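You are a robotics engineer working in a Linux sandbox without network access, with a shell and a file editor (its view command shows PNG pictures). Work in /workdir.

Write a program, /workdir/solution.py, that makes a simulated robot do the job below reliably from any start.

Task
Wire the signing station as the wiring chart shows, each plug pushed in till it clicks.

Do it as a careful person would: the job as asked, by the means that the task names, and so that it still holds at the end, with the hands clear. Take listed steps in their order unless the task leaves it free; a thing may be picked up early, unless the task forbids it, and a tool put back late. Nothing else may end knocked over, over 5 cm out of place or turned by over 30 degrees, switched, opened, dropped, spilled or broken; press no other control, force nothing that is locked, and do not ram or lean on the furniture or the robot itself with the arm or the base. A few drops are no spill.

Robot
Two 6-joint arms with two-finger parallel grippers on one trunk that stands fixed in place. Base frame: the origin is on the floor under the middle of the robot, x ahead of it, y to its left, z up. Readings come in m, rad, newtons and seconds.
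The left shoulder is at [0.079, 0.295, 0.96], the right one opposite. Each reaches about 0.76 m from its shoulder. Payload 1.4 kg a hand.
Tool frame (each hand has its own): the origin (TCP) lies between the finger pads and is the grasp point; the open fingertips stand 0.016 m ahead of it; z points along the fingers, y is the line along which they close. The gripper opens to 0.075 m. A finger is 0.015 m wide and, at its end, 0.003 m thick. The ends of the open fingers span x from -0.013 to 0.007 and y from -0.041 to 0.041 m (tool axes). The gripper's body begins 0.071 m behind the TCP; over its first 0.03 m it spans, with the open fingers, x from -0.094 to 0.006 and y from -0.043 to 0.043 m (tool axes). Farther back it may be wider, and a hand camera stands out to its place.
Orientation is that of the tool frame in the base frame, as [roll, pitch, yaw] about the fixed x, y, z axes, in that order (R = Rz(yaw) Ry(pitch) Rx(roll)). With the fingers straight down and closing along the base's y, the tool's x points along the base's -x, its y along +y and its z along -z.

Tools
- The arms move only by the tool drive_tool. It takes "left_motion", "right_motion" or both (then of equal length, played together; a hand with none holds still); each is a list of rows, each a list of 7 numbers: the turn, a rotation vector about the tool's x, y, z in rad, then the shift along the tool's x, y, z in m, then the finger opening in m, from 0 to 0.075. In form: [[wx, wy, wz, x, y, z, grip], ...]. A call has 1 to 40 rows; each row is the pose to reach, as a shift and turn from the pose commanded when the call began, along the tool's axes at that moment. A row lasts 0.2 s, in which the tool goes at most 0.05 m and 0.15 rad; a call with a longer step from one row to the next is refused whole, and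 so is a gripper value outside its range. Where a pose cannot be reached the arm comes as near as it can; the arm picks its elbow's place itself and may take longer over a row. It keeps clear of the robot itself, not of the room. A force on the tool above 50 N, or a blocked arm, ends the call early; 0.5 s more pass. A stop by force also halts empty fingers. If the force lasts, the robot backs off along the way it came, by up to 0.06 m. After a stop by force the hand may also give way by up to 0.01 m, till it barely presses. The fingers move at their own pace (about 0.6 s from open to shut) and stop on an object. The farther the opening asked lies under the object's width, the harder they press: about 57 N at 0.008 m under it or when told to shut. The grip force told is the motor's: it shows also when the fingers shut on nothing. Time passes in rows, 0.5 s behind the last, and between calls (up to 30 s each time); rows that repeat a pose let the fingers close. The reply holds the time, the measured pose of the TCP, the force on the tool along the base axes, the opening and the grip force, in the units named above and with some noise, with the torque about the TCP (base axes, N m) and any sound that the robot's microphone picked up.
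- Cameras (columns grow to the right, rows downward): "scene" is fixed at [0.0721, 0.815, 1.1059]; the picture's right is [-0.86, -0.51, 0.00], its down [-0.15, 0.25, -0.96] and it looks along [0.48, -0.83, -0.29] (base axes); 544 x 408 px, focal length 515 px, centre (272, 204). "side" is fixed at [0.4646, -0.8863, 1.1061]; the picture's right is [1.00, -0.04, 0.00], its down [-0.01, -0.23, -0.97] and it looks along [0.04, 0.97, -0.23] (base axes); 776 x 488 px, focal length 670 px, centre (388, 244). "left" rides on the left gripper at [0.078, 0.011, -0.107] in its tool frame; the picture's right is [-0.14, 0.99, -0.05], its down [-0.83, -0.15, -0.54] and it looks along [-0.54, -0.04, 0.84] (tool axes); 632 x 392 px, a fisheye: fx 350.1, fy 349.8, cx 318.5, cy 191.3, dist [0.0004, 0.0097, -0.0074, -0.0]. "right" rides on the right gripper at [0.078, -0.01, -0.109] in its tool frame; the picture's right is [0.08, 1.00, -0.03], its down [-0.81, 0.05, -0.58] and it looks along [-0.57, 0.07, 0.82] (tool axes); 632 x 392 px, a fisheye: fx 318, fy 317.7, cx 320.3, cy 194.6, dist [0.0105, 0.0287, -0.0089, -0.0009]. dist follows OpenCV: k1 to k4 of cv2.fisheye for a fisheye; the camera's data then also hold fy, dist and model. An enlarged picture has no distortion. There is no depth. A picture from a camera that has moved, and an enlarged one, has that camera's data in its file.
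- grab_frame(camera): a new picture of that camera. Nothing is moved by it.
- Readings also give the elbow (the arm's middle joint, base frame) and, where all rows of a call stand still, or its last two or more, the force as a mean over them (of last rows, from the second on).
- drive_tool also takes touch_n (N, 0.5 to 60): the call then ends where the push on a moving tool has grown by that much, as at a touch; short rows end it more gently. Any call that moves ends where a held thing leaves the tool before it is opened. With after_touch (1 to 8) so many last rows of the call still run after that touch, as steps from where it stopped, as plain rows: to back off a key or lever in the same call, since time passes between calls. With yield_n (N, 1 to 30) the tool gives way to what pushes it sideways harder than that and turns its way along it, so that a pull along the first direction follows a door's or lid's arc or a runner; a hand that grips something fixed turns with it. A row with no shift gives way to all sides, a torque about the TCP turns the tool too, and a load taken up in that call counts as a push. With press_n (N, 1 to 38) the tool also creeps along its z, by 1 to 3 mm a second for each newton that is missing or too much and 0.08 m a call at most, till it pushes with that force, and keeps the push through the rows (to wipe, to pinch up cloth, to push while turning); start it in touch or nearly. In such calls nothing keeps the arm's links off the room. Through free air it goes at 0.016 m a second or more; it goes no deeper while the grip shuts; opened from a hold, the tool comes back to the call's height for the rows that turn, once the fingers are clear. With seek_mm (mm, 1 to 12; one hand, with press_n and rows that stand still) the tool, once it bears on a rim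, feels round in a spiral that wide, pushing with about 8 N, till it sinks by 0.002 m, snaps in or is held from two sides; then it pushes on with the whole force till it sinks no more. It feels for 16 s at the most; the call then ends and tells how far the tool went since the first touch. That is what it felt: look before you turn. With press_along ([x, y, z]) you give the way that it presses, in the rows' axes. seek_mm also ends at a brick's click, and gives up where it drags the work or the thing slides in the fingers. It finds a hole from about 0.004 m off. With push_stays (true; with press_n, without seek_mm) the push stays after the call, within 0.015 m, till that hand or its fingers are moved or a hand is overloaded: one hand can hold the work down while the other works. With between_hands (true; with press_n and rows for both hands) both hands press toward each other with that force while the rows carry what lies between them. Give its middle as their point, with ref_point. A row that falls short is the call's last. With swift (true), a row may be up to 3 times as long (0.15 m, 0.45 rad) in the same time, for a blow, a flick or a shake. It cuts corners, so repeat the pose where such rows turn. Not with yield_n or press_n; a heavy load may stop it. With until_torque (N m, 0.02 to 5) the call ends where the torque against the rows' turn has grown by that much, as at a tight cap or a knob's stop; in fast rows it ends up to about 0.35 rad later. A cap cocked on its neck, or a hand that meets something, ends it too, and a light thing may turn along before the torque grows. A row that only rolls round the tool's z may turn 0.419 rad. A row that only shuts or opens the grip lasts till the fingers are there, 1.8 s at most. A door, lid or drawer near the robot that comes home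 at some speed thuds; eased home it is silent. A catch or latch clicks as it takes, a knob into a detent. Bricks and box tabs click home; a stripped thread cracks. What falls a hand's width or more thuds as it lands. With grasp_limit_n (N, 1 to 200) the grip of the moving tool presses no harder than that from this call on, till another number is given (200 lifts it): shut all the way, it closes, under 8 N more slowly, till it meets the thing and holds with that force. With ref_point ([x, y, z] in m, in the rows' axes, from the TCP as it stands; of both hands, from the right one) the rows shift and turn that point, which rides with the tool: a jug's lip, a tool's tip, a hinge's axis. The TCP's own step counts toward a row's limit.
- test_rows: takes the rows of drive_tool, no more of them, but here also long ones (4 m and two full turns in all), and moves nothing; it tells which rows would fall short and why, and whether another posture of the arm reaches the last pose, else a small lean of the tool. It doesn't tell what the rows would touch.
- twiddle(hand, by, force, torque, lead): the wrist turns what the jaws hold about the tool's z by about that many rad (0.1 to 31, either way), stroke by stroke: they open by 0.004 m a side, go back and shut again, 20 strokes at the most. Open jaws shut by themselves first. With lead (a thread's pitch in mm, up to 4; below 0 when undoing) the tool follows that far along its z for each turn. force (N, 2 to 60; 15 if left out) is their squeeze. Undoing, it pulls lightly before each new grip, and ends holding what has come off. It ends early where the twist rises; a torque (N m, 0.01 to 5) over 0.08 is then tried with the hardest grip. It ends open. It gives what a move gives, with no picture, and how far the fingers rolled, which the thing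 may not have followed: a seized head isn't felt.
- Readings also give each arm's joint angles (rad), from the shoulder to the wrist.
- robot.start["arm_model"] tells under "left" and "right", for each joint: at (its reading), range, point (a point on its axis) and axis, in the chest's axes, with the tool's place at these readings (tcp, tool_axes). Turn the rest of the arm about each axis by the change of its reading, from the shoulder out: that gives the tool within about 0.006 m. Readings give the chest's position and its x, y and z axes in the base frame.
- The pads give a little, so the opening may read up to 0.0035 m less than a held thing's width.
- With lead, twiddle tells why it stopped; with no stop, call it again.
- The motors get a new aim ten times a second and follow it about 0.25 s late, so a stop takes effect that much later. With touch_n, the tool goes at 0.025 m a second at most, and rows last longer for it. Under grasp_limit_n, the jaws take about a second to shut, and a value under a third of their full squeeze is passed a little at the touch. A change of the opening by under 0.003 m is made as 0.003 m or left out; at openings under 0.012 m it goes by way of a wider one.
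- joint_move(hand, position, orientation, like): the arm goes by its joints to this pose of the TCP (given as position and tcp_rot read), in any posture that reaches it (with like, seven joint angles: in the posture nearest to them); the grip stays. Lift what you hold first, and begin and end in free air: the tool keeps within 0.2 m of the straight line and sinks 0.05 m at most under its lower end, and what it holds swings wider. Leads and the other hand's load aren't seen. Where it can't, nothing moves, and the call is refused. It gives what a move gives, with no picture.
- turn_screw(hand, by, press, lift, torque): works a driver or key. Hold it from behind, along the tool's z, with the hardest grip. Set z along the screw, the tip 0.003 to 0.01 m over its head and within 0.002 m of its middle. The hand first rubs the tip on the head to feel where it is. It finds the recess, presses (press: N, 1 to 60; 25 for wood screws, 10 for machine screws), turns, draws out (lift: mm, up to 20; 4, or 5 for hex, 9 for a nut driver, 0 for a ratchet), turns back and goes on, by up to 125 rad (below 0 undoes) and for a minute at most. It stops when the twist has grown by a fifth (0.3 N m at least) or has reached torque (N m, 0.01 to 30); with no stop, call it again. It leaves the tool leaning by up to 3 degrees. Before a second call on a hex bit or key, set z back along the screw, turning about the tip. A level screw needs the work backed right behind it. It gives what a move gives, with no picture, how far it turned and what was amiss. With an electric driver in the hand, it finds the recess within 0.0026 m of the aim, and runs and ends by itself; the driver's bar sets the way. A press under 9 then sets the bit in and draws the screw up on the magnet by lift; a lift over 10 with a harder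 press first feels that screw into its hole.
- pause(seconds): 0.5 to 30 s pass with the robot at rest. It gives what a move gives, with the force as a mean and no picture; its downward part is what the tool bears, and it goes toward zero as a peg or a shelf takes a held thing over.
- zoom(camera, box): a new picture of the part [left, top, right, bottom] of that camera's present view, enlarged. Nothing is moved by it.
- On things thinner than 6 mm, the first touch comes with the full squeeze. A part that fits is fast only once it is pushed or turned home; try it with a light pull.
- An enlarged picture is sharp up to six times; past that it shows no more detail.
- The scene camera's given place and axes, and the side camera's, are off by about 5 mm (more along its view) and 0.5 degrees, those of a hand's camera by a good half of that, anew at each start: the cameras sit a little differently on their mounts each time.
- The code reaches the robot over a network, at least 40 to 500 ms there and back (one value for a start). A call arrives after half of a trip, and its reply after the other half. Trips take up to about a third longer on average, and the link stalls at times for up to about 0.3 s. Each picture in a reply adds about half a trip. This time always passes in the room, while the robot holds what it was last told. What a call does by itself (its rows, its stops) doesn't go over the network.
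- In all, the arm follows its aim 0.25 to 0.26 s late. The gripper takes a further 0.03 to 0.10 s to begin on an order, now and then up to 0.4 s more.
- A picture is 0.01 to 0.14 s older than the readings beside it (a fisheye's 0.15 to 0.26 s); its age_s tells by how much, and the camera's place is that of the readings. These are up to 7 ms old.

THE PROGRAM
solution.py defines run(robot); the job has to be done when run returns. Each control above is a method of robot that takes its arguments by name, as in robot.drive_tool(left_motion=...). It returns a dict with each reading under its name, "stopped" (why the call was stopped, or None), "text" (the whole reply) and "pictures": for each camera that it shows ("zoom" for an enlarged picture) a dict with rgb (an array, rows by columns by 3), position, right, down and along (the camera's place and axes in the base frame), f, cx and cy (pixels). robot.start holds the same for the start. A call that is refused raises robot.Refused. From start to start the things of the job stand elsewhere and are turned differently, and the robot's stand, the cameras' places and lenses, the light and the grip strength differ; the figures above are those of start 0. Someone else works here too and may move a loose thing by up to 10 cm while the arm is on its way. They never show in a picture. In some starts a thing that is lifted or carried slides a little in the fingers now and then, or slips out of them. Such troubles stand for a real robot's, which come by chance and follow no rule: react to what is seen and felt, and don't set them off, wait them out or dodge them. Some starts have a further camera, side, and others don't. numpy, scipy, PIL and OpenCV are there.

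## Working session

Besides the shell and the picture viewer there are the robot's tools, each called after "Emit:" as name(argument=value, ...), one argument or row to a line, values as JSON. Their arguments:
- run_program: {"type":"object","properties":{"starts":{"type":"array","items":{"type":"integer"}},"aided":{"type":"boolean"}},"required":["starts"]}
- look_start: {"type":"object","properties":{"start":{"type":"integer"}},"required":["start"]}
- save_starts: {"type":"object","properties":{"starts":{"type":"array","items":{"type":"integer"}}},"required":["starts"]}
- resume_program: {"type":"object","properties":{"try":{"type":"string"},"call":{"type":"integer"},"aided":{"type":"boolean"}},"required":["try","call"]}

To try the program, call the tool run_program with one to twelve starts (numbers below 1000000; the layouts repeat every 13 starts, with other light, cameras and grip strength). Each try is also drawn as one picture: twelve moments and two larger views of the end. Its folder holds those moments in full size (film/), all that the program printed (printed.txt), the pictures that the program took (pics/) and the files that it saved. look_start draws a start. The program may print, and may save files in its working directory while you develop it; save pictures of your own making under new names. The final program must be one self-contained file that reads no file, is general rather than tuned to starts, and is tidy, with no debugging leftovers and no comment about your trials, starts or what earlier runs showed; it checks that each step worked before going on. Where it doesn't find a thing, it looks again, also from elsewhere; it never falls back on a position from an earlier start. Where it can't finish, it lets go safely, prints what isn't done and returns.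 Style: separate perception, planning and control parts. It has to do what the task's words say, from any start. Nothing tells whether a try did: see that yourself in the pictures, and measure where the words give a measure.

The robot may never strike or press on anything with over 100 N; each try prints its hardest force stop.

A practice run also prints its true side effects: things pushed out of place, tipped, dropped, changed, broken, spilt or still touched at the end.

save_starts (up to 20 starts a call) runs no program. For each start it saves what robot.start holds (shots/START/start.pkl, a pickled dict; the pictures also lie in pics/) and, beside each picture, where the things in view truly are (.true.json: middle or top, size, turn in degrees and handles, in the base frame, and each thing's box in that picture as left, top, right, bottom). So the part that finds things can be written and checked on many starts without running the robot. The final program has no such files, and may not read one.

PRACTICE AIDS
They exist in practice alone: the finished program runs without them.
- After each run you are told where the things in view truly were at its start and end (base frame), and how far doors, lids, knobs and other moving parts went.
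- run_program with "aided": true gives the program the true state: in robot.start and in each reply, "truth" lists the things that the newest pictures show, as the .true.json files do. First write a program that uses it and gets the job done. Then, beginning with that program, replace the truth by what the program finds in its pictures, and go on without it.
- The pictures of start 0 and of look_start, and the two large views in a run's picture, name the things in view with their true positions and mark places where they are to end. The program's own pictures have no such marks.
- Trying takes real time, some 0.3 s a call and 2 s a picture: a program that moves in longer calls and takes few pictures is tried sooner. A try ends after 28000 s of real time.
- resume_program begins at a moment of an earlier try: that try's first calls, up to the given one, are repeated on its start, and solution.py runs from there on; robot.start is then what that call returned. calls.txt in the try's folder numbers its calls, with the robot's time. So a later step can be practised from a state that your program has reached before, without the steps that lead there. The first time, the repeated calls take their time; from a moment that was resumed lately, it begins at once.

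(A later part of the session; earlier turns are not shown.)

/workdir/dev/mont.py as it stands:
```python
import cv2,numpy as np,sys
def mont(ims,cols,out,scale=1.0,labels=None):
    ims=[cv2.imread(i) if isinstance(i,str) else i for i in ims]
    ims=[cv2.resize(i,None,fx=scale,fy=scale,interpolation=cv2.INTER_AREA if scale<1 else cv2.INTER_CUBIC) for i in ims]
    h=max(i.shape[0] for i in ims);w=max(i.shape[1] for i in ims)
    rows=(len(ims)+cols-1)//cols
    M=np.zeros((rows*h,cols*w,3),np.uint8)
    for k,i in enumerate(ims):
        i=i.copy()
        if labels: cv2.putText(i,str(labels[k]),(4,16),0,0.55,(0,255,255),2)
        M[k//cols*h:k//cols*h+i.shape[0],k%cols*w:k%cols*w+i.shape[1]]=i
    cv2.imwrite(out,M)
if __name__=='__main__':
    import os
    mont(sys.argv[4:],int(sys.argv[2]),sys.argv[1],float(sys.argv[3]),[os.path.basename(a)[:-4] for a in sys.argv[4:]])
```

View /workdir/v/a.png

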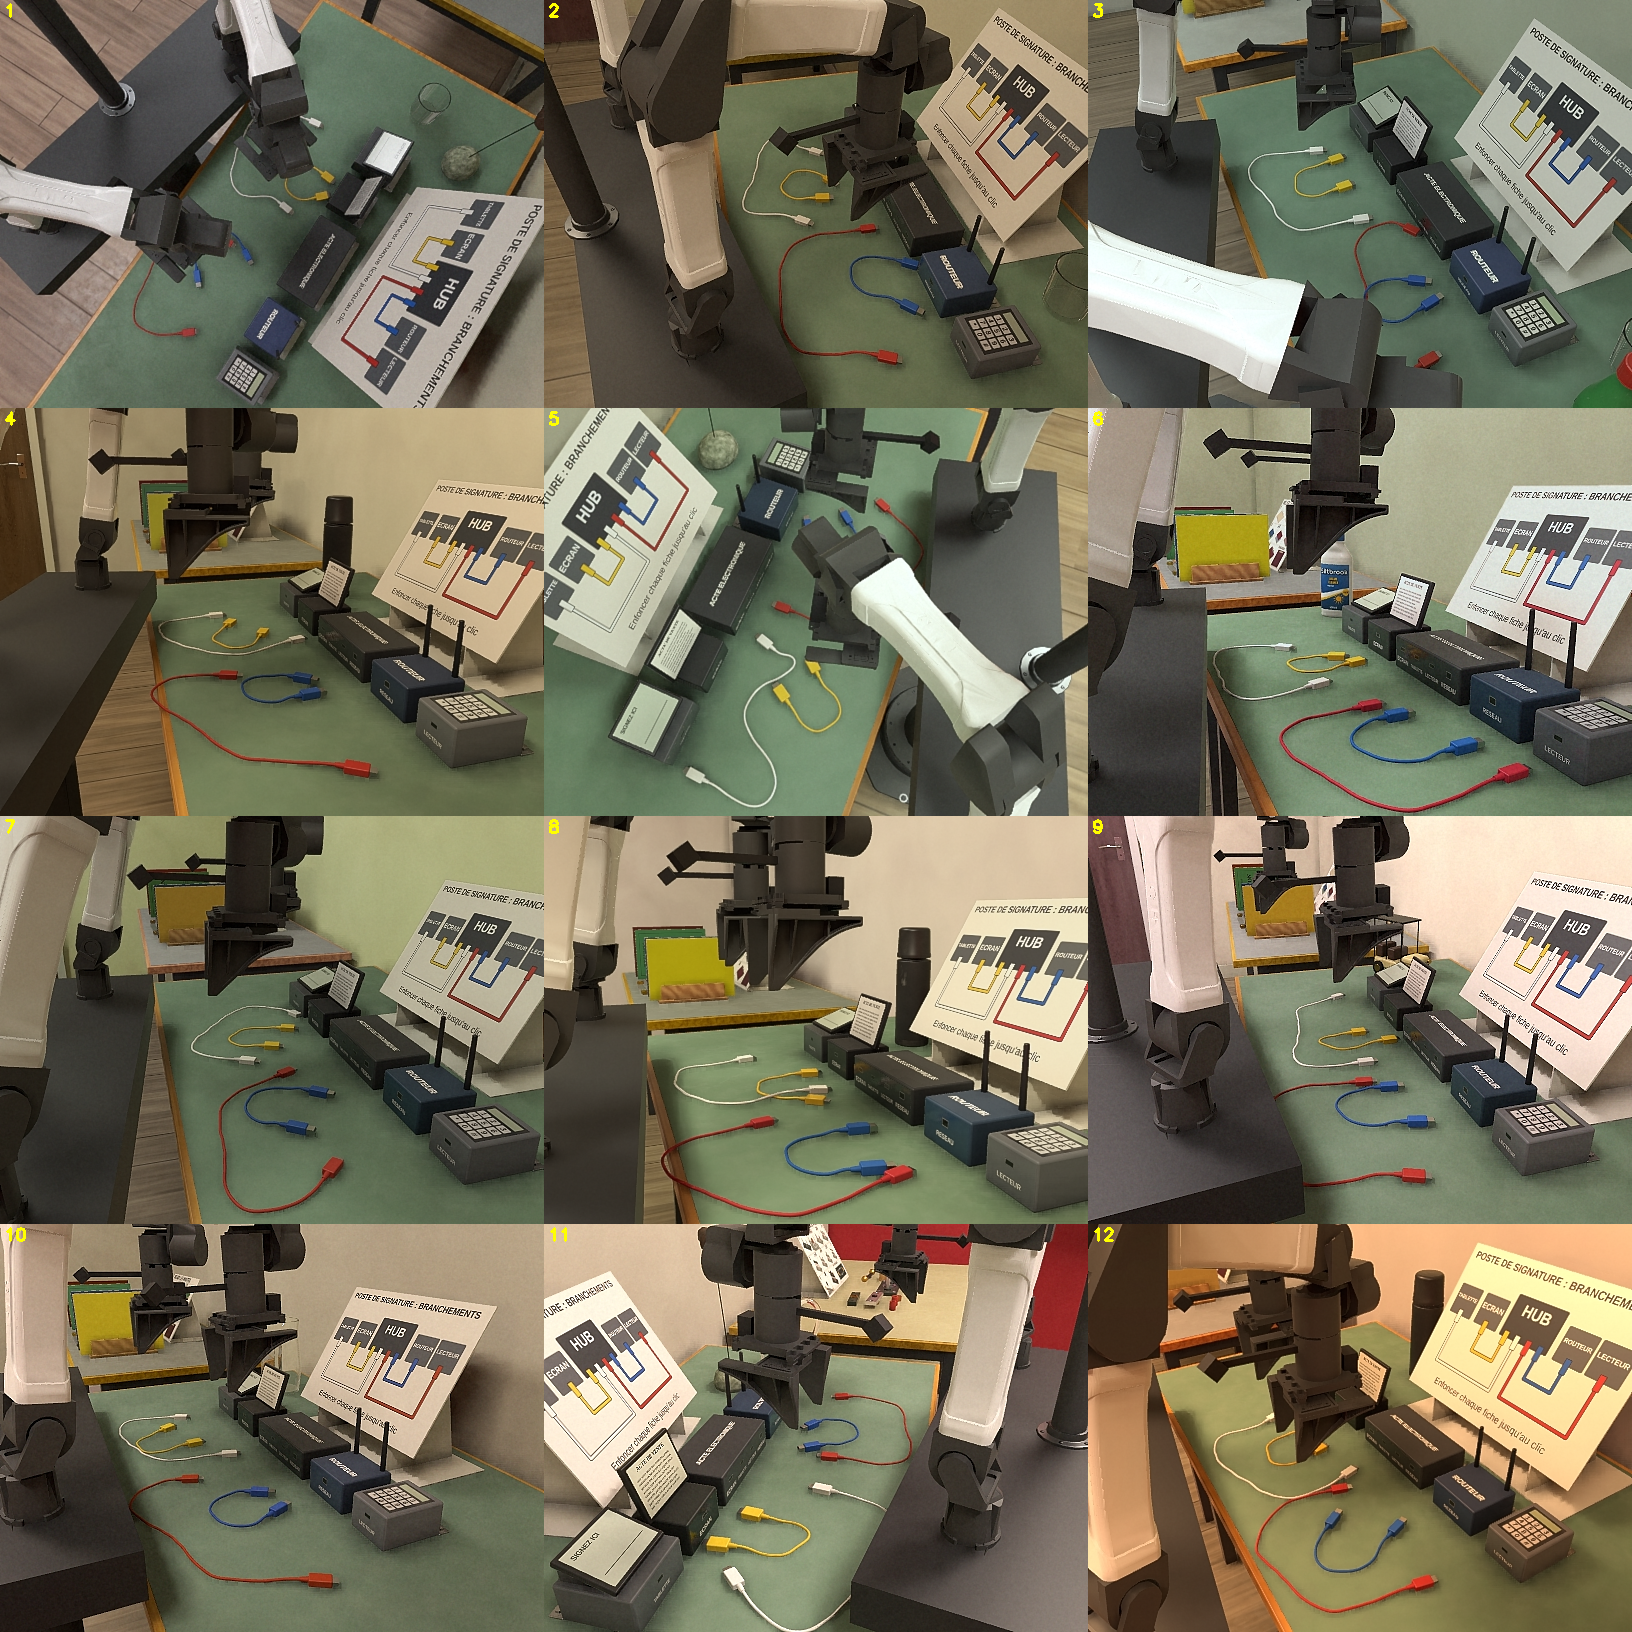

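View /workdir/v/b.png

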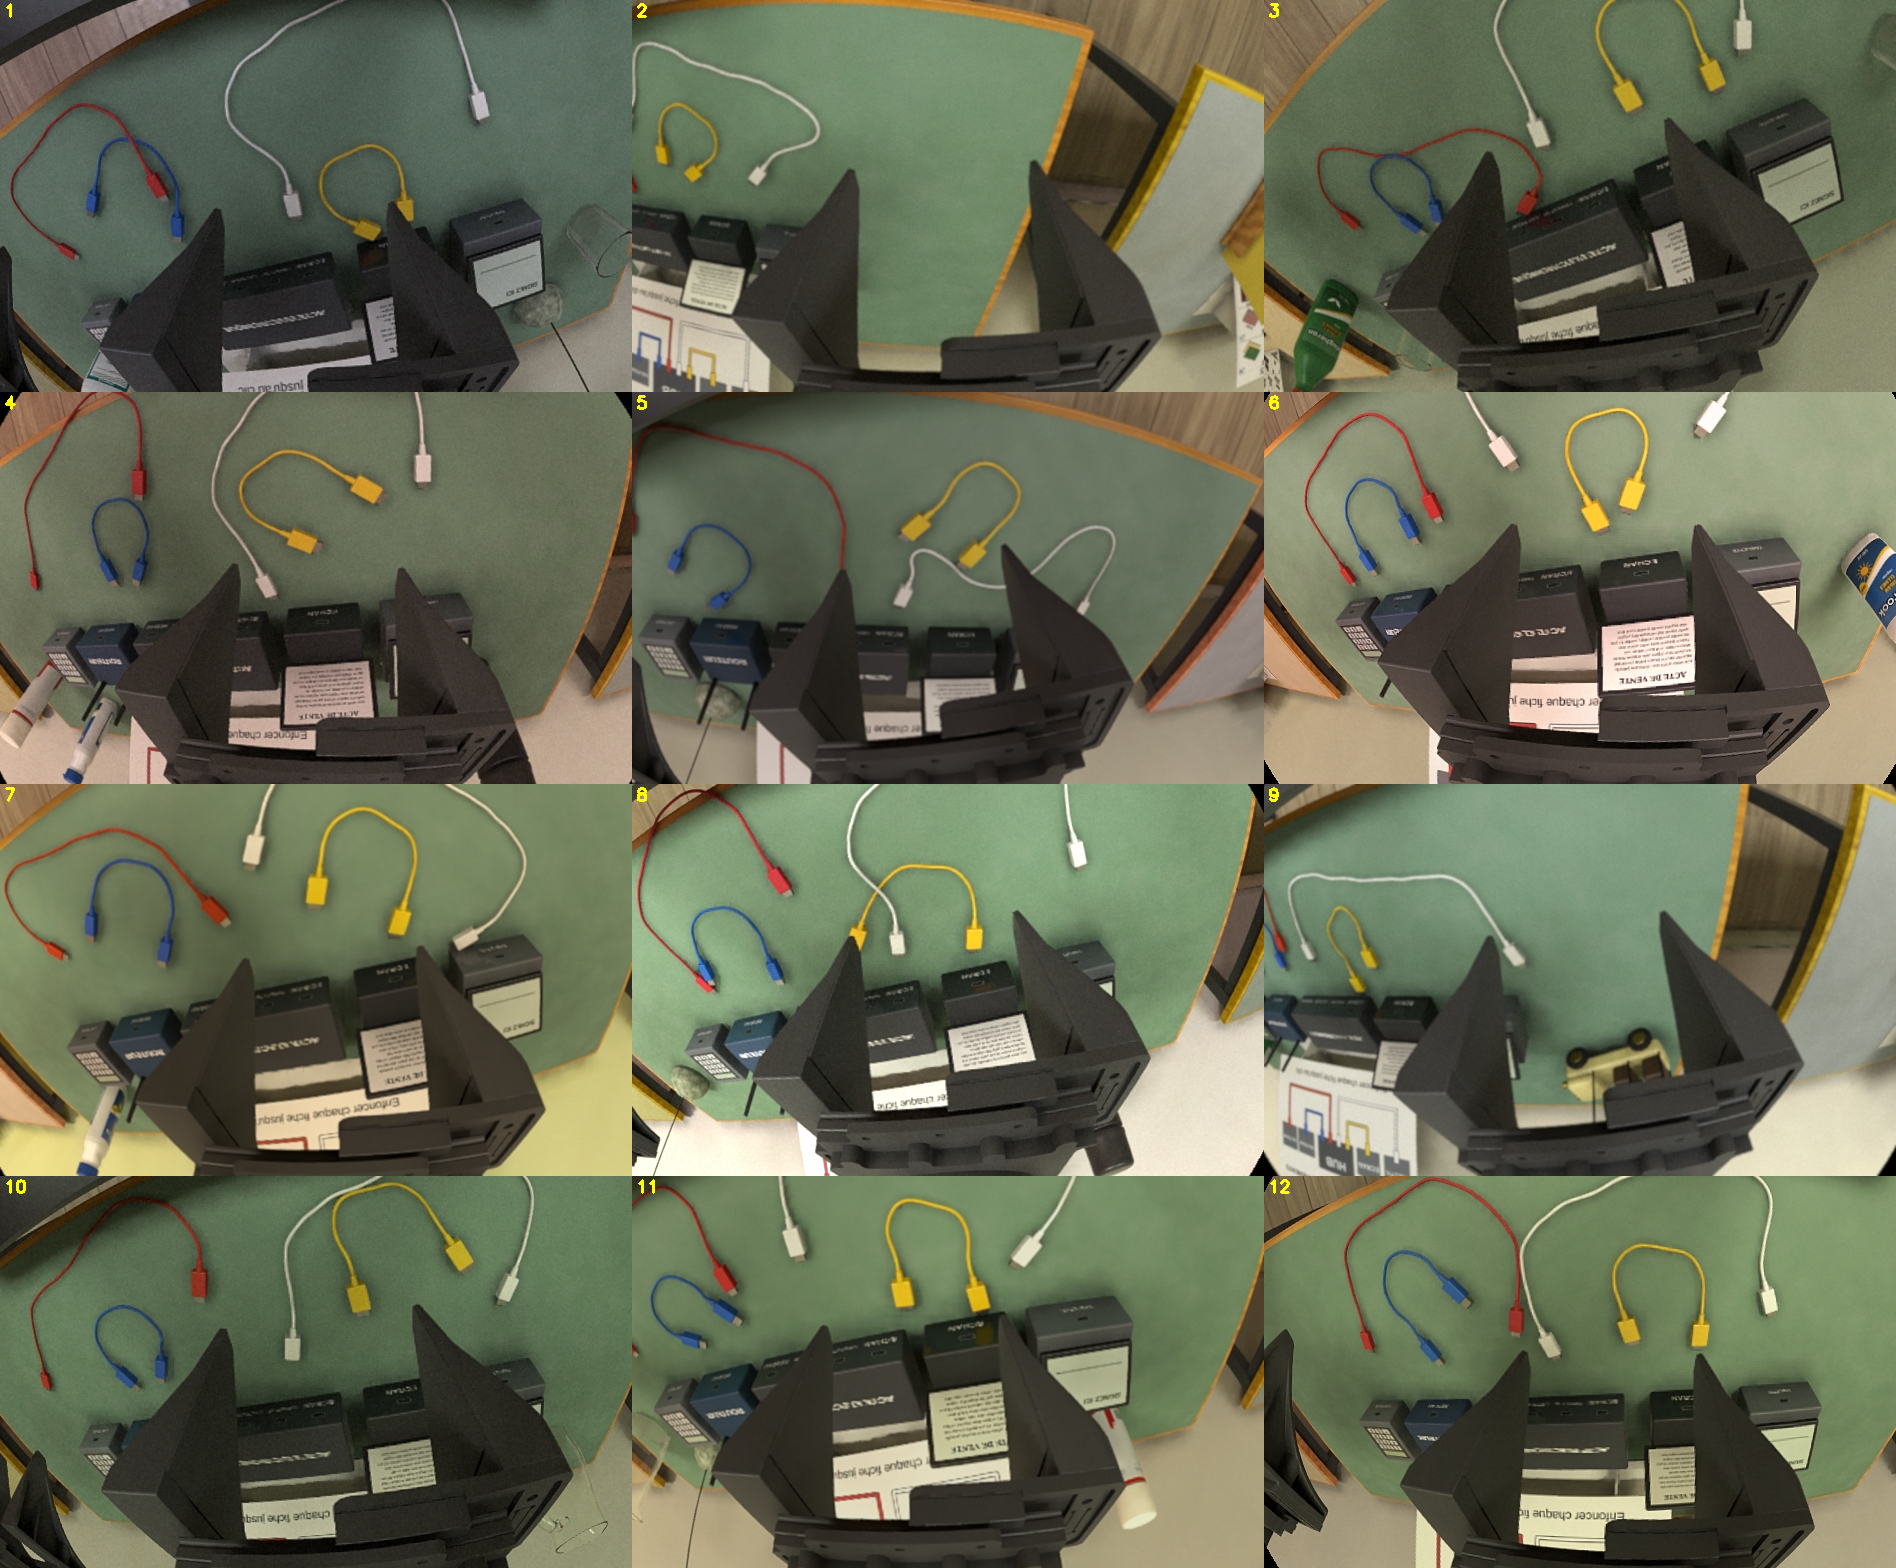

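```bash
cd /workdir; python3 -c "
import json,glob,pickle
for s in range(20):
    seen={}
    for f in glob.glob(f'shots/{s}/pics/*.true.json'):
        for t in json.load(open(f))['things']:
            seen[(t['name'],tuple(t['centre']))]=t
    d=pickle.load(open(f'shots/{s}/start.pkl','rb'))
    print('==',s,d['left_position'],d['right_position'],d['chest position'],list(d['pictures']), d['pictures']['left']['rgb'].shape, d['pictures']['left']['f'],d['pictures']['right']['f'])
    print('   ',' | '.join(f\"{k[0][0]} {t['centre'][0]:.3f} {t['centre'][1]:.3f} {t['centre'][2]:.3f} {t.get('yaw')+90:.0f} {t.get('tilt')}\" for k,t in sorted(seen.items()) if 'plug' in k[0]))
    print('   ',set((k[0],tuple(t.get('size',[]))) for k,t in seen.items() if 'lead' not in k[0]))
"
```

```text
== 0 [0.3324, 0.2144, 0.9749] [0.2871, -0.4265, 0.9714] [0.0, -0.0001, 0.9599] ['scene', 'right', 'left', 'side'] (392, 632, 3) 350.1 318.0
    b 0.449 -0.013 0.745 39 90 | b 0.499 -0.117 0.745 40 90 | r 0.407 0.068 0.743 25 90 | r 0.525 -0.189 0.743 25 90 | w 0.339 0.348 0.743 45 90 | w 0.427 0.011 0.743 15 90 | y 0.428 0.187 0.744 -18 90 | y 0.463 0.299 0.744 -10 90
    {('blue plug', (0.015, 0.014, 0.055)), ('red plug', (0.017, 0.011, 0.051)), ('white plug', (0.017, 0.011, 0.051)), ('yellow plug', (0.02, 0.012, 0.051))}
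== 1 [0.3048, 0.1295, 0.9792] [0.3091, -0.1192, 0.9786] [0.0, 0.0001, 0.9599] ['scene', 'right', 'left', 'side'] (392, 632, 3) 336.7 343.1
    b 0.376 -0.178 0.749 -37 90 | b 0.430 -0.057 0.749 -20 90 | r 0.367 -0.066 0.748 12 88 | r 0.452 -0.286 0.747 50 90 | w 0.320 0.322 0.747 17 90 | w 0.418 0.098 0.747 3 90 | y 0.444 0.231 0.748 4 90 | y 0.466 0.181 0.748 55 90
    {('red plug', (0.017, 0.01, 0.05)), ('white plug', (0.017, 0.01, 0.05)), ('yellow plug', (0.02, 0.011, 0.05)), ('blue plug', (0.015, 0.013, 0.054))}
== 2 [0.3005, 0.401, 1.0075] [0.3053, -0.249, 0.9853] [0.0001, -0.0002, 0.9601] ['scene', 'right', 'left', 'side'] (392, 632, 3) 352.8 330.0
    b 0.402 -0.323 0.756 -57 90 | b 0.456 -0.243 0.756 -46 90 | r 0.318 -0.387 0.755 -39 90 | r 0.430 -0.128 0.755 -15 90 | w 0.322 -0.052 0.755 -52 90 | w 0.446 0.152 0.755 -53 90 | y 0.388 -0.006 0.755 -23 90 | y 0.429 0.040 0.755 -69 90
    {('red plug', (0.017, 0.01, 0.049)), ('yellow plug', (0.02, 0.011, 0.049)), ('white plug', (0.017, 0.01, 0.049)), ('blue plug', (0.015, 0.013, 0.053)), ('tumbler', (0.08, 0.078, 0.092))}
== 3 [0.3452, 0.2581, 0.9744] [0.3001, -0.3952, 0.9715] [0.0001, 0.0001, 0.9599] ['scene', 'right', 'left', 'side'] (392, 632, 3) 349.1 359.7
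    b 0.523 0.021 0.743 -16 90 | b 0.536 -0.031 0.743 26 90 | r 0.505 -0.142 0.742 22 90 | r 0.541 0.152 0.742 -44 90 | w 0.374 0.437 0.742 -3 90 | w 0.444 0.196 0.742 3 90 | y 0.416 0.397 0.742 19 90 | y 0.423 0.301 0.742 18 90
    {('blue plug', (0.016, 0.014, 0.057)), ('yellow plug', (0.021, 0.012, 0.053)), ('toilet cleaner bottle', (0.088, 0.07, 0.266)), ('red plug', (0.018, 0.011, 0.053)), ('white plug', (0.018, 0.011, 0.053))}
== 4 [0.3206, 0.3224, 0.9831] [0.2662, -0.0413, 0.9842] [0.0001, 0.0001, 0.9598] ['scene', 'right', 'left', 'side'] (392, 632, 3) 317.9 359.3
    b 0.455 0.073 0.753 -26 90 | b 0.459 0.015 0.753 17 90 | r 0.328 0.097 0.752 -8 90 | r 0.486 -0.180 0.752 -21 90 | w 0.296 0.428 0.752 10 90 | w 0.466 0.259 0.752 26 90 | y 0.329 0.368 0.752 66 90 | y 0.399 0.301 0.752 71 90
    {('yellow plug', (0.02, 0.012, 0.052)), ('red plug', (0.018, 0.011, 0.052)), ('blue plug', (0.016, 0.014, 0.056)), ('white plug', (0.018, 0.011, 0.052)), ('vacuum flask', (0.076, 0.076, 0.265))}
== 5 [0.2707, 0.0314, 0.9883] [0.3105, -0.2432, 0.9862] [-0.0001, -0.0001, 0.96] ['scene', 'right', 'left', 'side'] (392, 632, 3) 330.2 349.2
    b 0.340 -0.325 0.756 -54 90 | b 0.421 -0.291 0.756 -72 90 | r 0.262 -0.369 0.754 -40 90 | r 0.443 -0.093 0.754 -14 90 | w 0.465 -0.013 0.754 -31 90 | w 0.544 0.257 0.754 -18 90 | y 0.363 0.021 0.755 -54 90 | y 0.415 0.085 0.755 -46 90
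    {('yellow plug', (0.02, 0.012, 0.052)), ('red plug', (0.018, 0.011, 0.052)), ('white plug', (0.018, 0.011, 0.052)), ('blue plug', (0.016, 0.014, 0.056))}
== 6 [0.3284, 0.2721, 0.9721] [0.2674, -0.0351, 0.9728] [0.0001, -0.0001, 0.9601] ['scene', 'right', 'left', 'side'] (392, 632, 3) 326.0 356.5
    b 0.417 0.001 0.741 10 90 | b 0.467 -0.110 0.741 12 90 | r 0.390 0.048 0.739 11 90 | r 0.492 -0.182 0.739 14 90 | w 0.307 0.380 0.739 -33 90 | w 0.335 0.157 0.739 26 90 | y 0.395 0.295 0.740 -19 90 | y 0.421 0.252 0.740 22 90
    {('blue plug', (0.016, 0.014, 0.057)), ('yellow plug', (0.021, 0.012, 0.053)), ('cream cleaner', (0.08, 0.047, 0.215)), ('red plug', (0.018, 0.011, 0.053)), ('white plug', (0.018, 0.011, 0.053))}
== 7 [0.3465, 0.2469, 0.9812] [0.2681, -0.0224, 0.9821] [-0.0, -0.0, 0.9599] ['scene', 'right', 'left', 'side'] (392, 632, 3) 340.1 344.6
    b 0.385 -0.058 0.751 -30 90 | b 0.443 0.038 0.751 -32 90 | r 0.402 0.119 0.750 29 90 | r 0.409 -0.155 0.750 48 90 | w 0.341 0.181 0.750 -24 90 | w 0.484 0.414 0.750 -62 90 | y 0.397 0.238 0.750 -15 90 | y 0.448 0.327 0.750 -18 90
    {('blue plug', (0.015, 0.013, 0.055)), ('yellow plug', (0.02, 0.011, 0.051)), ('red plug', (0.017, 0.011, 0.051)), ('white plug', (0.017, 0.011, 0.051))}
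== 8 [0.295, 0.1545, 0.9789] [0.2991, -0.142, 0.9795] [-0.0001, -0.0001, 0.9601] ['scene', 'right', 'left', 'side'] (392, 632, 3) 319.9 348.4
    b 0.418 -0.195 0.750 -8 90 | b 0.443 -0.077 0.750 -3 90 | r 0.319 -0.012 0.748 14 90 | r 0.440 -0.217 0.748 19 90 | w 0.350 0.339 0.748 16 90 | w 0.438 0.106 0.748 -7 89 | y 0.419 0.057 0.749 -33 90 | y 0.449 0.204 0.749 -7 90
    {('blue plug', (0.015, 0.013, 0.055)), ('red plug', (0.017, 0.011, 0.051)), ('white plug', (0.017, 0.011, 0.051)), ('yellow plug', (0.02, 0.012, 0.051))}
== 9 [0.2874, 0.4198, 0.9766] [0.2906, -0.1608, 0.9778] [-0.0001, -0.0, 0.96] ['scene', 'right', 'left', 'side'] (392, 632, 3) 326.9 346.3
    b 0.383 -0.276 0.749 -21 90 | b 0.386 -0.166 0.749 -16 90 | r 0.321 -0.378 0.747 -28 90 | r 0.351 -0.131 0.747 -15 90 | w 0.382 -0.064 0.747 -8 90 | w 0.452 0.302 0.747 17 90 | y 0.420 0.070 0.748 -8 90 | y 0.466 0.008 0.748 -6 90
    {('red plug', (0.017, 0.01, 0.05)), ('white plug', (0.017, 0.01, 0.05)), ('model motor car', (0.181, 0.094, 0.17)), ('yellow plug', (0.02, 0.011, 0.05)), ('wiring chart', (0.428, 0.199, 0.332)), ('blue plug', (0.015, 0.013, 0.054))}
== 10 [0.2615, 0.0701, 0.978] [0.3253, -0.2222, 0.9761] [0.0001, 0.0001, 0.96] ['scene', 'right', 'left', 'side'] (392, 632, 3) 352.4 337.6
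    b 0.405 -0.176 0.746 -29 90 | b 0.409 -0.243 0.746 24 90 | r 0.306 -0.074 0.744 -21 90 | r 0.381 -0.426 0.744 -30 90 | w 0.378 0.267 0.744 -24 90 | w 0.412 0.004 0.744 -16 90 | y 0.330 0.203 0.745 29 90 | y 0.362 0.090 0.745 4 90
    {('red plug', (0.018, 0.011, 0.052)), ('white plug', (0.018, 0.011, 0.052)), ('yellow plug', (0.021, 0.012, 0.052)), ('blue plug', (0.016, 0.014, 0.056))}
== 11 [0.2874, 0.2711, 0.9702] [0.3026, -0.3914, 0.9681] [0.0, 0.0002, 0.96] ['scene', 'right', 'left', 'side'] (392, 632, 3) 349.0 347.9
    b 0.398 0.010 0.740 42 90 | b 0.436 -0.075 0.740 65 90 | r 0.350 0.028 0.738 14 90 | r 0.428 -0.241 0.738 28 90 | w 0.321 0.134 0.738 4 90 | w 0.351 0.381 0.738 -33 90 | y 0.398 0.245 0.739 5 90 | y 0.409 0.329 0.739 15 90
    {('water jug', (0.175, 0.119, 0.21)), ('white plug', (0.018, 0.011, 0.054)), ('yellow plug', (0.021, 0.012, 0.054)), ('blue plug', (0.016, 0.014, 0.058)), ('wiring chart', (0.415, 0.193, 0.322)), ('red plug', (0.018, 0.011, 0.054))}
== 12 [0.3144, 0.1021, 0.9754] [0.2993, -0.1414, 0.9745] [-0.0001, -0.0001, 0.9601] ['scene', 'right', 'left', 'side'] (392, 632, 3) 335.4 343.5
    b 0.373 -0.089 0.745 38 90 | b 0.461 -0.153 0.745 28 90 | r 0.415 -0.018 0.743 -11 90 | r 0.442 -0.269 0.743 -6 90 | w 0.379 0.277 0.743 25 90 | w 0.451 0.019 0.743 21 90 | y 0.426 0.114 0.744 19 90 | y 0.429 0.199 0.744 3 90
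    {('red plug', (0.017, 0.01, 0.05)), ('white plug', (0.017, 0.01, 0.05)), ('yellow plug', (0.02, 0.011, 0.05)), ('blue plug', (0.015, 0.013, 0.054))}
== 13 [0.295, 0.1576, 0.9954] [0.2836, -0.4246, 0.9723] [0.0002, -0.0001, 0.96] ['scene', 'right', 'left', 'side'] (392, 632, 3) 341.0 360.6
    b 0.449 -0.013 0.745 39 90 | b 0.494 -0.116 0.745 43 90 | r 0.407 0.068 0.743 25 90 | r 0.525 -0.189 0.743 25 90 | w 0.337 0.351 0.743 51 90 | w 0.427 0.010 0.743 16 90 | y 0.426 0.190 0.744 -13 90 | y 0.467 0.302 0.744 -3 90
    {('blue plug', (0.015, 0.014, 0.055)), ('red plug', (0.017, 0.011, 0.051)), ('white plug', (0.017, 0.011, 0.051)), ('yellow plug', (0.02, 0.012, 0.051))}
== 14 [0.2555, 0.4686, 1.0265] [0.2979, -0.146, 0.9785] [-0.0, 0.0002, 0.96] ['scene', 'right', 'left', 'side'] (392, 632, 3) 328.0 322.3
    b 0.376 -0.178 0.749 -38 90 | b 0.430 -0.057 0.749 -19 90 | r 0.367 -0.067 0.748 11 88 | r 0.451 -0.286 0.747 53 90 | w 0.321 0.321 0.747 20 90 | w 0.413 0.097 0.747 -3 90 | y 0.443 0.230 0.748 0 90 | y 0.466 0.182 0.748 55 90
    {('red plug', (0.017, 0.01, 0.05)), ('white plug', (0.017, 0.01, 0.05)), ('tumbler', (0.08, 0.078, 0.092)), ('yellow plug', (0.02, 0.011, 0.05)), ('blue plug', (0.015, 0.013, 0.054))}
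== 15 [0.2704, 0.0351, 0.9873] [0.3208, -0.2281, 0.9855] [0.0001, -0.0, 0.9599] ['scene', 'right', 'left', 'side'] (392, 632, 3) 328.2 347.7
    b 0.402 -0.324 0.756 -58 90 | b 0.456 -0.243 0.756 -46 90 | r 0.318 -0.387 0.755 -40 90 | r 0.430 -0.128 0.755 -14 90 | w 0.322 -0.053 0.755 -51 90 | w 0.446 0.152 0.755 -52 90 | y 0.388 -0.007 0.755 -22 90 | y 0.430 0.039 0.755 -69 90
    {('wiring chart', (0.408, 0.189, 0.316)), ('red plug', (0.017, 0.01, 0.049)), ('yellow plug', (0.02, 0.011, 0.049)), ('blue plug', (0.015, 0.013, 0.053)), ('tumbler', (0.08, 0.078, 0.092)), ('white plug', (0.017, 0.01, 0.049))}
== 16 [0.3463, 0.2641, 0.9745] [0.3003, -0.3953, 0.9715] [0.0001, -0.0, 0.9601] ['scene', 'right', 'left', 'side'] (392, 632, 3) 356.9 349.6
    b 0.523 0.017 0.743 -18 90 | b 0.536 -0.031 0.743 26 90 | r 0.506 -0.143 0.742 22 90 | r 0.540 0.151 0.742 -42 90 | w 0.374 0.437 0.742 -3 90 | w 0.444 0.196 0.742 3 90 | y 0.416 0.397 0.742 19 90 | y 0.423 0.301 0.742 18 90
    {('blue plug', (0.016, 0.014, 0.057)), ('yellow plug', (0.021, 0.012, 0.053)), ('toilet cleaner bottle', (0.088, 0.07, 0.266)), ('red plug', (0.018, 0.011, 0.053)), ('white plug', (0.018, 0.011, 0.053))}
== 17 [0.3381, 0.2512, 0.9841] [0.2695, -0.0142, 0.9841] [0.0001, -0.0, 0.9601] ['scene', 'right', 'left', 'side'] (392, 632, 3) 342.0 337.9
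    b 0.456 0.074 0.753 -25 90 | b 0.459 0.016 0.753 15 90 | r 0.329 0.098 0.752 -4 90 | r 0.485 -0.180 0.752 -17 90 | w 0.296 0.428 0.752 10 90 | w 0.464 0.259 0.752 30 90 | y 0.328 0.361 0.752 52 90 | y 0.402 0.303 0.752 60 90
    {('yellow plug', (0.02, 0.012, 0.052)), ('red plug', (0.018, 0.011, 0.052)), ('blue plug', (0.016, 0.014, 0.056)), ('white plug', (0.018, 0.011, 0.052)), ('oven cleaner can', (0.057, 0.057, 0.216)), ('vacuum flask', (0.076, 0.076, 0.265))}
== 18 [0.2609, 0.0695, 0.9888] [0.3226, -0.2269, 1.0096] [0.0, -0.0, 0.9599] ['scene', 'right', 'left', 'side'] (392, 632, 3) 326.0 346.9
    b 0.340 -0.326 0.756 -56 90 | b 0.421 -0.291 0.756 -73 90 | r 0.262 -0.369 0.754 -40 90 | r 0.442 -0.094 0.754 -16 90 | w 0.470 -0.022 0.754 -29 90 | w 0.544 0.257 0.754 -17 90 | y 0.361 0.019 0.755 -54 90 | y 0.413 0.083 0.755 -45 90
    {('yellow plug', (0.02, 0.012, 0.052)), ('red plug', (0.018, 0.011, 0.052)), ('white plug', (0.018, 0.011, 0.052)), ('blue plug', (0.016, 0.014, 0.056))}
== 19 [0.3216, 0.3156, 0.9717] [0.2974, -0.4025, 0.9685] [-0.0001, 0.0, 0.96] ['scene', 'right', 'left', 'side'] (392, 632, 3) 344.5 355.5
    b 0.417 0.001 0.741 10 90 | b 0.466 -0.109 0.741 14 90 | r 0.390 0.048 0.739 11 90 | r 0.492 -0.182 0.739 14 90 | w 0.307 0.381 0.739 -33 90 | w 0.335 0.157 0.739 26 90 | y 0.394 0.294 0.740 -23 90 | y 0.425 0.252 0.740 18 90
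    {('blue plug', (0.016, 0.014, 0.057)), ('yellow plug', (0.021, 0.012, 0.053)), ('cream cleaner', (0.08, 0.047, 0.215)), ('red plug', (0.018, 0.011, 0.053)), ('white plug', (0.018, 0.011, 0.053))}
```

Emit:
look_start(
  start=6,
)

```text
time_s: 0.0
left_position: [0.3284, 0.2721, 0.9721]
left_tcp_rot: [3.135, 0.0, 3.14]
left_wrist_force: [-0.9, 0.1, -0.1]
left_wrist_torque: [0.0, -0.01, 0.0]
left_finger_gap: 0.075
left_gripper_force: 0.0
left_joint angles: [0.094, 0.159, 0.0, 1.684, 1.297, 1.578, 0.091]
left_elbow: [0.121, 0.2939, 1.221]
right_position: [0.2674, -0.0351, 0.9728]
right_tcp_rot: [3.137, -0.005, -3.124]
right_wrist_force: [-0.3, 0.1, 0.3]
right_wrist_torque: [0.01, -0.04, 0.01]
right_finger_gap: 0.075
right_gripper_force: 0.0
right_joint angles: [0.81, 0.361, 0.0, 1.426, 1.354, 1.564, 0.792]
right_elbow: [0.138, -0.2182, 1.207]
chest position: [0.0001, -0.0001, 0.9601]
chest axes: [[1.0, 0.0005, 0.0], [-0.0005, 1.0, 0.0], [0.0, 0.0, 1.0]]
pictures: runs/002_start6/pics/000_scene.png, runs/002_start6/pics/000_right.png, runs/002_start6/pics/000_left.png, runs/002_start6/pics/000_side.png
```

```bash
cd /workdir; python3 -c "
import sys; sys.path.insert(0,'dev')
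from mont import *
mont([f'shots/{i}/pics/000_side.png' for i in range(1,13)],3,'v/a.png',0.8,list(range(1,13)))
"; ls runs/*; cat shots/9/pics/000_left.true.json | head -c 600
```

```text
pics
{"time_s": 0.0, "things": [{"name": "white lead", "centre": [0.317, 0.118, 0.744], "corners": [[0.359, -0.06, 0.747], [0.43, 0.295, 0.747], [0.347, 0.269, 0.744], [0.268, -0.022, 0.744]], "top_z": 0.747, "box": [20, 61, 244, 165]}, {"name": "white plug", "centre": [0.382, -0.064, 0.747], "size": [0.017, 0.01, 0.05], "yaw": -98.0, "tilt": 90, "foot_top_z": [0.742, 0.752], "box": [36, 153, 53, 178]}, {"name": "white plug", "centre": [0.452, 0.302, 0.747], "size": [0.017, 0.01, 0.05], "yaw": -73.0, "tilt": 90, "foot_top_z": [0.742, 0.752], "box": [238, 154, 263, 184]}, {"name": "yellow lead", "ce
```

View /workdir/v/a.png

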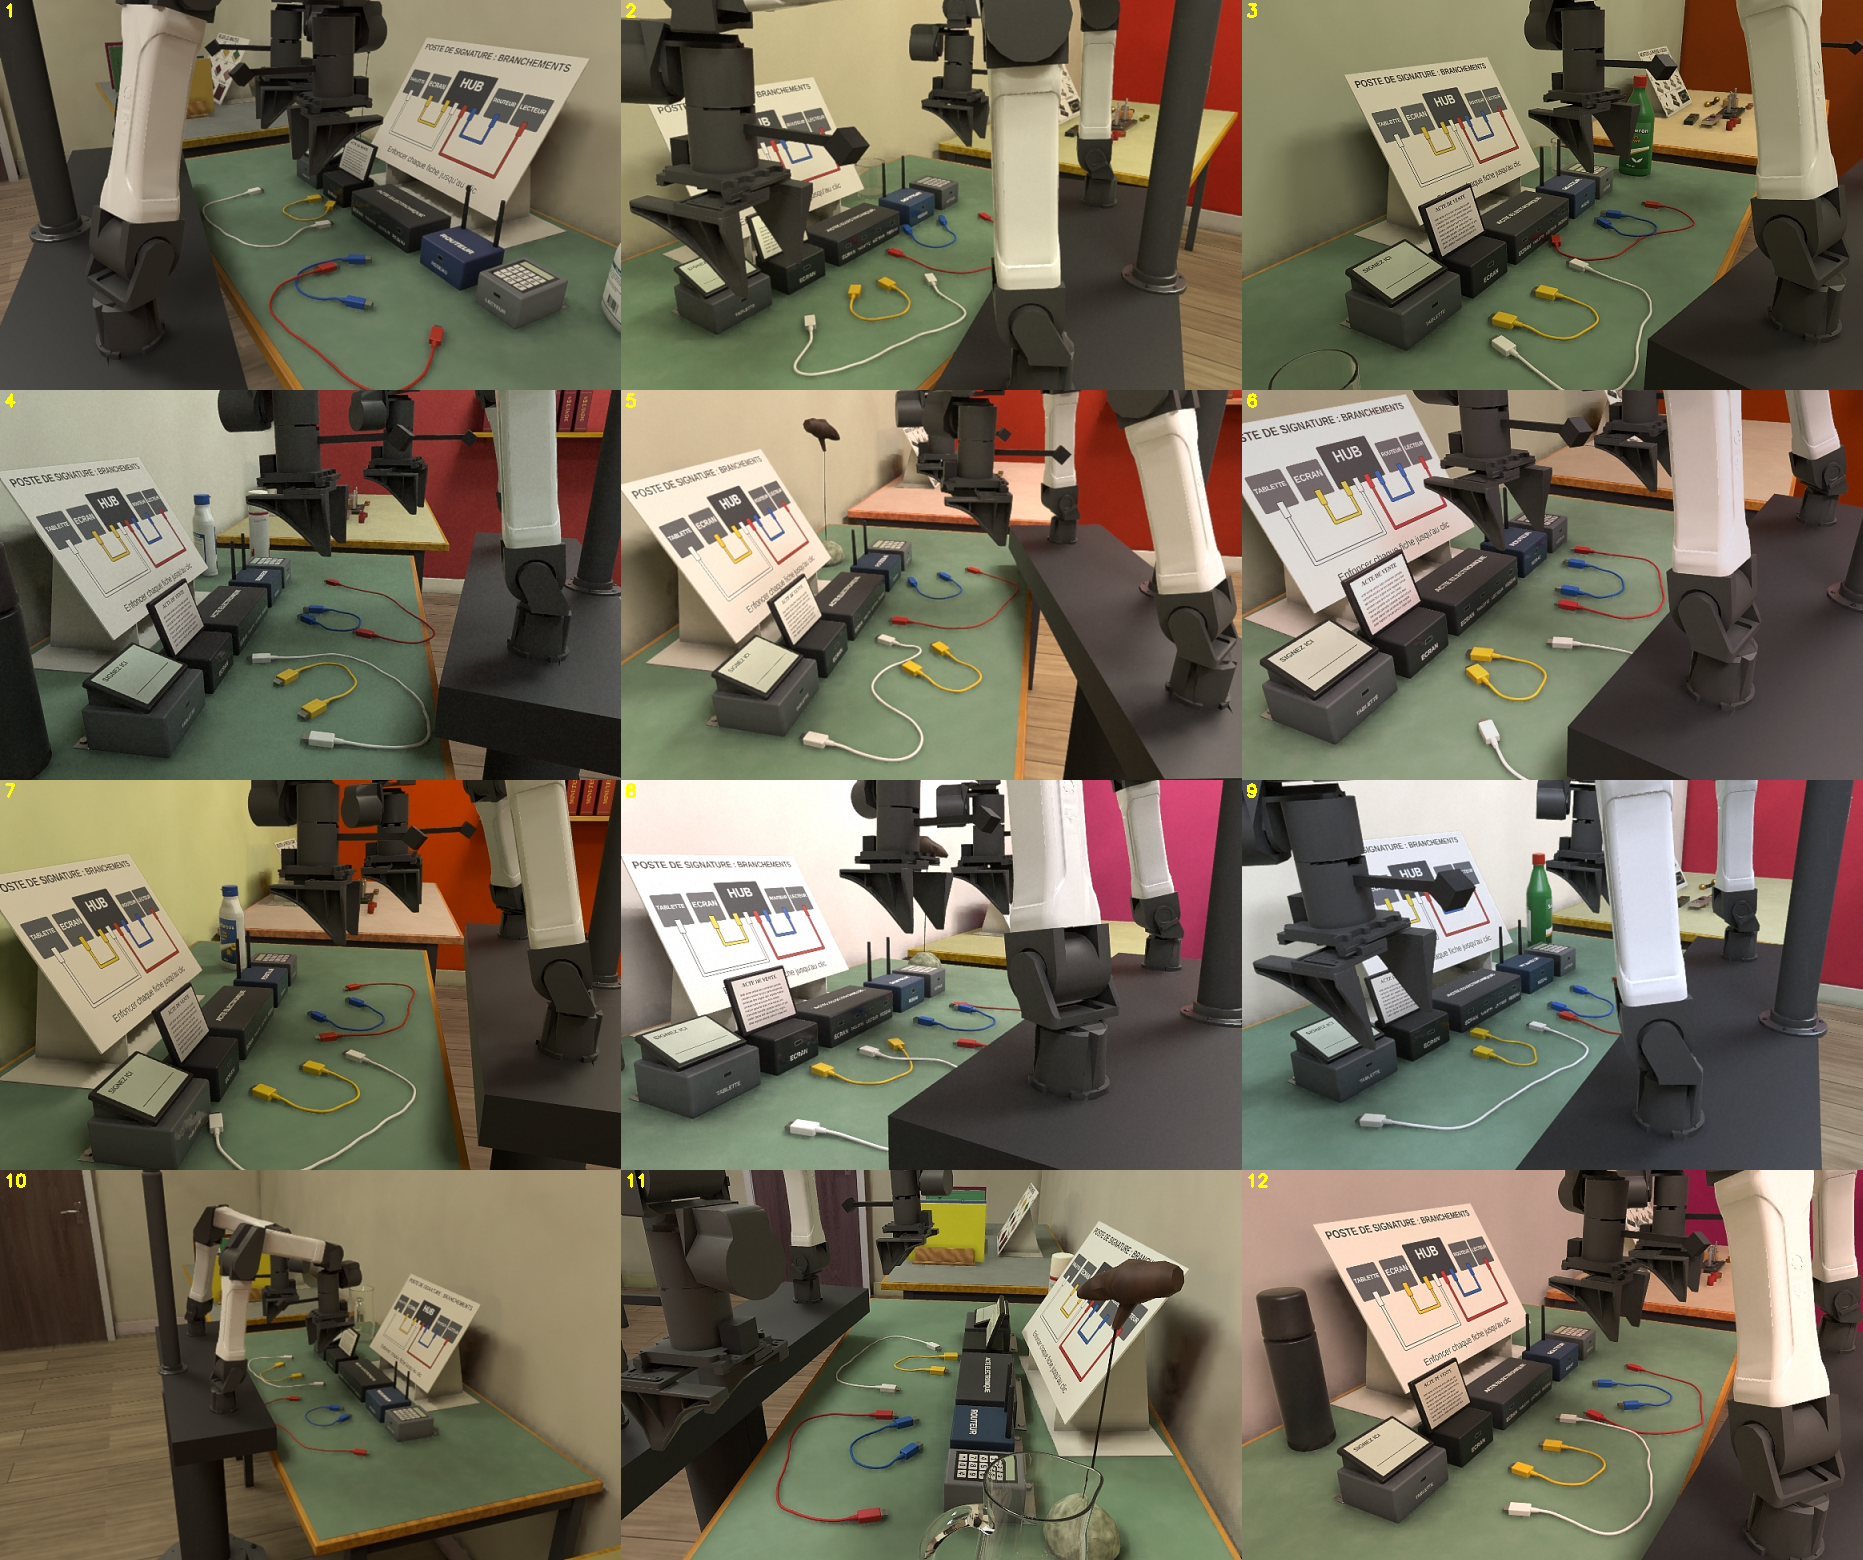

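```bash
cd /workdir; cat > dev/base.py <<'E'
import numpy as np, time, pickle, cv2
from scipy.spatial.transform import Rotation as Rot
def tool_R(yaw,tilt):
    R0=np.diag([-1.,1,-1])
    return Rot.from_euler('z',yaw).as_matrix()@Rot.from_euler('y',-tilt).as_matrix()@R0
class Arm:
    def __init__(s,robot,side):
        s.robot=robot;s.side=side;s.upd(robot.start);s.cp=s.p.copy();s.cR=s.R.copy();s.g=0.075
    def upd(s,r):
        s.r=r
        s.p=np.array(r[s.side+'_position']);s.R=Rot.from_euler('xyz',r[s.side+'_tcp_rot']).as_matrix()
    def rows(s,p,R,g,step=0.04,hold=0):
        w=Rot.from_matrix(s.cR.T@R).as_rotvec();d=s.cR.T@(p-s.cp)
        n=int(max(1,np.ceil(np.linalg.norm(d)/step),np.ceil(np.linalg.norm(w)/0.13)))
        rows=[[*map(float,w*k/n),*map(float,d*k/n),g] for k in range(1,n+1)]
        return rows+[rows[-1]]*hold
    def go(s,p=None,R=None,g=None,step=0.04,hold=0,**kw):
        p=s.cp if p is None else np.array(p,float);R=s.cR if R is None else R;g=s.g if g is None else g
        r=s.robot.drive_tool(**{s.side+'_motion':s.rows(p,R,g,step,hold)},**kw)
        s.cp=p.copy();s.cR=R;s.g=g;s.upd(r)
        print(s.side,'t',r['time_s'],'cmd',p.round(4),'err mm',((s.p-p)*1e3).round(1),'deg',np.degrees(Rot.from_matrix(s.R@R.T).as_rotvec()).round(1),'F',r[s.side+'_wrist_force'],'gap',r[s.side+'_finger_gap'],r['stopped'],list(r.get('pictures',{})))
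        return r
E
cat dev/base.py > solution.py; cat >> solution.py <<'E'
def run(robot):
    L=Arm(robot,'left');Rr=Arm(robot,'right');log=[]
    print([a for a in dir(robot) if not a.startswith('_')])
    t=time.time()
    r=L.go([0.42,0.12,0.86],tool_R(0.2,np.radians(30)));log.append(r)
    print(time.time()-t);print(r['text']);print(list(r))
    t=time.time();r=robot.grab_frame(camera='left');log.append(r);print(time.time()-t);print(r['text']);print(list(r))
    r=L.go([0.46,0.12,0.80],tool_R(0.2,np.radians(30)));log.append(r)
    r=robot.grab_frame(camera='left');log.append(r)
    t=time.time();r=robot.zoom(camera='left',box=[216,100,416,260]);log.append(r);print(time.time()-t);print(r['text']);print({k:v for k,v in r['pictures']['zoom'].items() if k!='rgb'},r['pictures']['zoom']['rgb'].shape)
    r=robot.zoom(camera='left',box=[100,20,532,288]);log.append(r);print({k:v for k,v in r['pictures']['zoom'].items() if k!='rgb'},r['pictures']['zoom']['rgb'].shape)
    r=Rr.go([0.52,-0.12,0.80],tool_R(0.2,np.radians(30)));log.append(r)
    r=robot.grab_frame(camera='right');log.append(r)
    r=robot.zoom(camera='right',box=[166,60,466,260]);log.append(r)
    r=robot.test_rows(left_motion=[[0,0,0,0,0,-0.1,0.07],[0,0,0,0,-0.6,-0.1,0.07]]);print(r)
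    pickle.dump(log,open('log.pkl','wb'))
E
```

```text
(no output)
```

Emit:
run_program(
  starts=[0],
  aided=true,
)

```text
start 0: the program ran to its end; ended at 12 s after 10 calls; force stops 0; side effects: none; picture: runs/003_start0/film.png
truly, at the start (base frame, m): white lead middle [0.279, 0.134, 0.741]; white plug middle [0.427, 0.011, 0.743], turned -75.0 degrees; white plug middle [0.339, 0.348, 0.743], turned -45.0 degrees; yellow lead middle [0.377, 0.261, 0.741]; yellow plug middle [0.428, 0.187, 0.744], turned -108.0 degrees; yellow plug middle [0.463, 0.299, 0.744], turned -100.0 degrees; red lead middle [0.358, -0.11, 0.74]; red plug middle [0.407, 0.068, 0.743], turned -65.0 degrees; red plug middle [0.525, -0.189, 0.743], turned -65.0 degrees; blue lead middle [0.414, -0.107, 0.741]; blue plug middle [0.449, -0.013, 0.745], turned -51.0 degrees; blue plug middle [0.499, -0.117, 0.745], turned -50.0 degrees
truly, at the end (base frame, m): white lead middle [0.279, 0.134, 0.741]; white plug middle [0.427, 0.011, 0.743], turned -75.0 degrees; white plug middle [0.339, 0.348, 0.743], turned -45.0 degrees; yellow lead middle [0.377, 0.261, 0.741]; yellow plug middle [0.428, 0.187, 0.744], turned -108.0 degrees; yellow plug middle [0.463, 0.299, 0.744], turned -100.0 degrees; red lead middle [0.358, -0.11, 0.74]; red plug middle [0.407, 0.068, 0.743], turned -65.0 degrees; red plug middle [0.525, -0.189, 0.743], turned -65.0 degrees; blue lead middle [0.414, -0.107, 0.741]; blue plug middle [0.449, -0.013, 0.745], turned -51.0 degrees; blue plug middle [0.499, -0.117, 0.745], turned -50.0 degrees; wiring chart middle [0.797, 0.241, 0.893], turned -80.0 degrees; water jug middle [0.73, -0.416, 0.843], turned -166.0 degrees
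row 2 (row 2: the arm would meet the other arm; short by 0.473 m and 0.0 rad; no clear posture reaches the last pose from here)', 'left hand would fall short': 'row 2 (row 2: the arm would meet the other arm; short by 0.473 m and 0.0 rad; no clear posture reaches the last pose from here)', 'truth': [{'name': 'white lead', 'centre': [0.279, 0.134, 0.741], 'corners': [[0.299, -0.003, 0.744], [0.404, 0.004, 0.743], [0.322, 0.331, 0.743], [0.241, 0.263, 0.74]], 'top_z': 0.744}, {'name': 'white plug', 'centre': [0.427, 0.011, 0.743], 'size': [0.017, 0.011, 0.051], 'yaw': -75.0, 'tilt': 90, 'foot_top_z': [0.738, 0.749]}, {'name': 'white plug', 'centre': [0.339, 0.348, 0.743], 'size': [0.017, 0.011, 0.051], 'yaw': -45.0, 'tilt': 90, 'foot_top_z': [0.738, 0.749]}, {'name': 'yellow lead', 'centre': [0.377, 0.261, 0.741], 'corners': [[0.405, 0.194, 0.744], [0.439, 0.303, 0.744], [0.374, 0.303, 0.74], [0.347, 0.232, 0.74]], 'top_z': 0.744}, {'name': 'yellow plug', 'centre': [0.428, 0.187, 0.744], 'size': [0.02, 0.012, 0.051], 'yaw': -108.0, 'tilt': 90, 'foot_top_z': [0.738, 0.75]}, {'name': 'yellow plug', 'centre': [0.463, 0.299, 0.744], 'size': [0.02, 0.012, 0.051], 'yaw': -100.0, 'tilt': 90, 'foot_top_z': [0.738, 0.75]}, {'name': 'red lead', 'centre': [0.358, -0.11, 0.74], 'corners': [[0.39, -0.229, 0.74], [0.503, -0.199, 0.743], [0.385, 0.058, 0.743], [0.29, -0.014, 0.74]], 'top_z': 0.743}, {'name': 'red plug', 'centre': [0.407, 0.068, 0.743], 'size': [0.017, 0.011, 0.051], 'yaw': -65.0, 'tilt': 90, 'foot_top_z': [0.738, 0.749]}, {'name': 'red plug', 'centre': [0.525, -0.189, 0.743], 'size': [0.017, 0.011, 0.051], 'yaw': -65.0, 'tilt': 90, 'foot_top_z': [0.738, 0.749]}, {'name': 'blue lead', 'centre': [0.414, -0.107, 0.741], 'corners': [[0.424, -0.152, 0.74], [0.479, -0.134, 0.745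], [0.429, -0.029, 0.745], [0.382, -0.081, 0.74]], 'top_z': 0.745}, {'name': 'blue plug', 'centre': [0.449, -0.013, 0.745], 'size': [0.015, 0.014, 0.055], 'yaw': -51.0, 'tilt': 90, 'foot_top_z': [0.738, 0.752]}, {'name': 'blue plug', 'centre': [0.499, -0.117, 0.745], 'size': [0.015, 0.014, 0.055], 'yaw': -50.0, 'tilt': 90, 'foot_top_z': [0.738, 0.752]}, {'name': 'wiring chart', 'centre': [0.797, 0.241, 0.893], 'size': [0.399, 0.185, 0.309], 'yaw': -80.0, 'tilt': 0, 'foot_top_z': [0.738, 1.047]}, {'name': 'water jug', 'centre': [0.73, -0.416, 0.843], 'size': [0.175, 0.119, 0.21], 'yaw': -166.0, 'tilt': 0, 'foot_top_z': [0.738, 0.948], 'handles': [[0.652, -0.435, 0.872]]}], 'pictures': {}}
```

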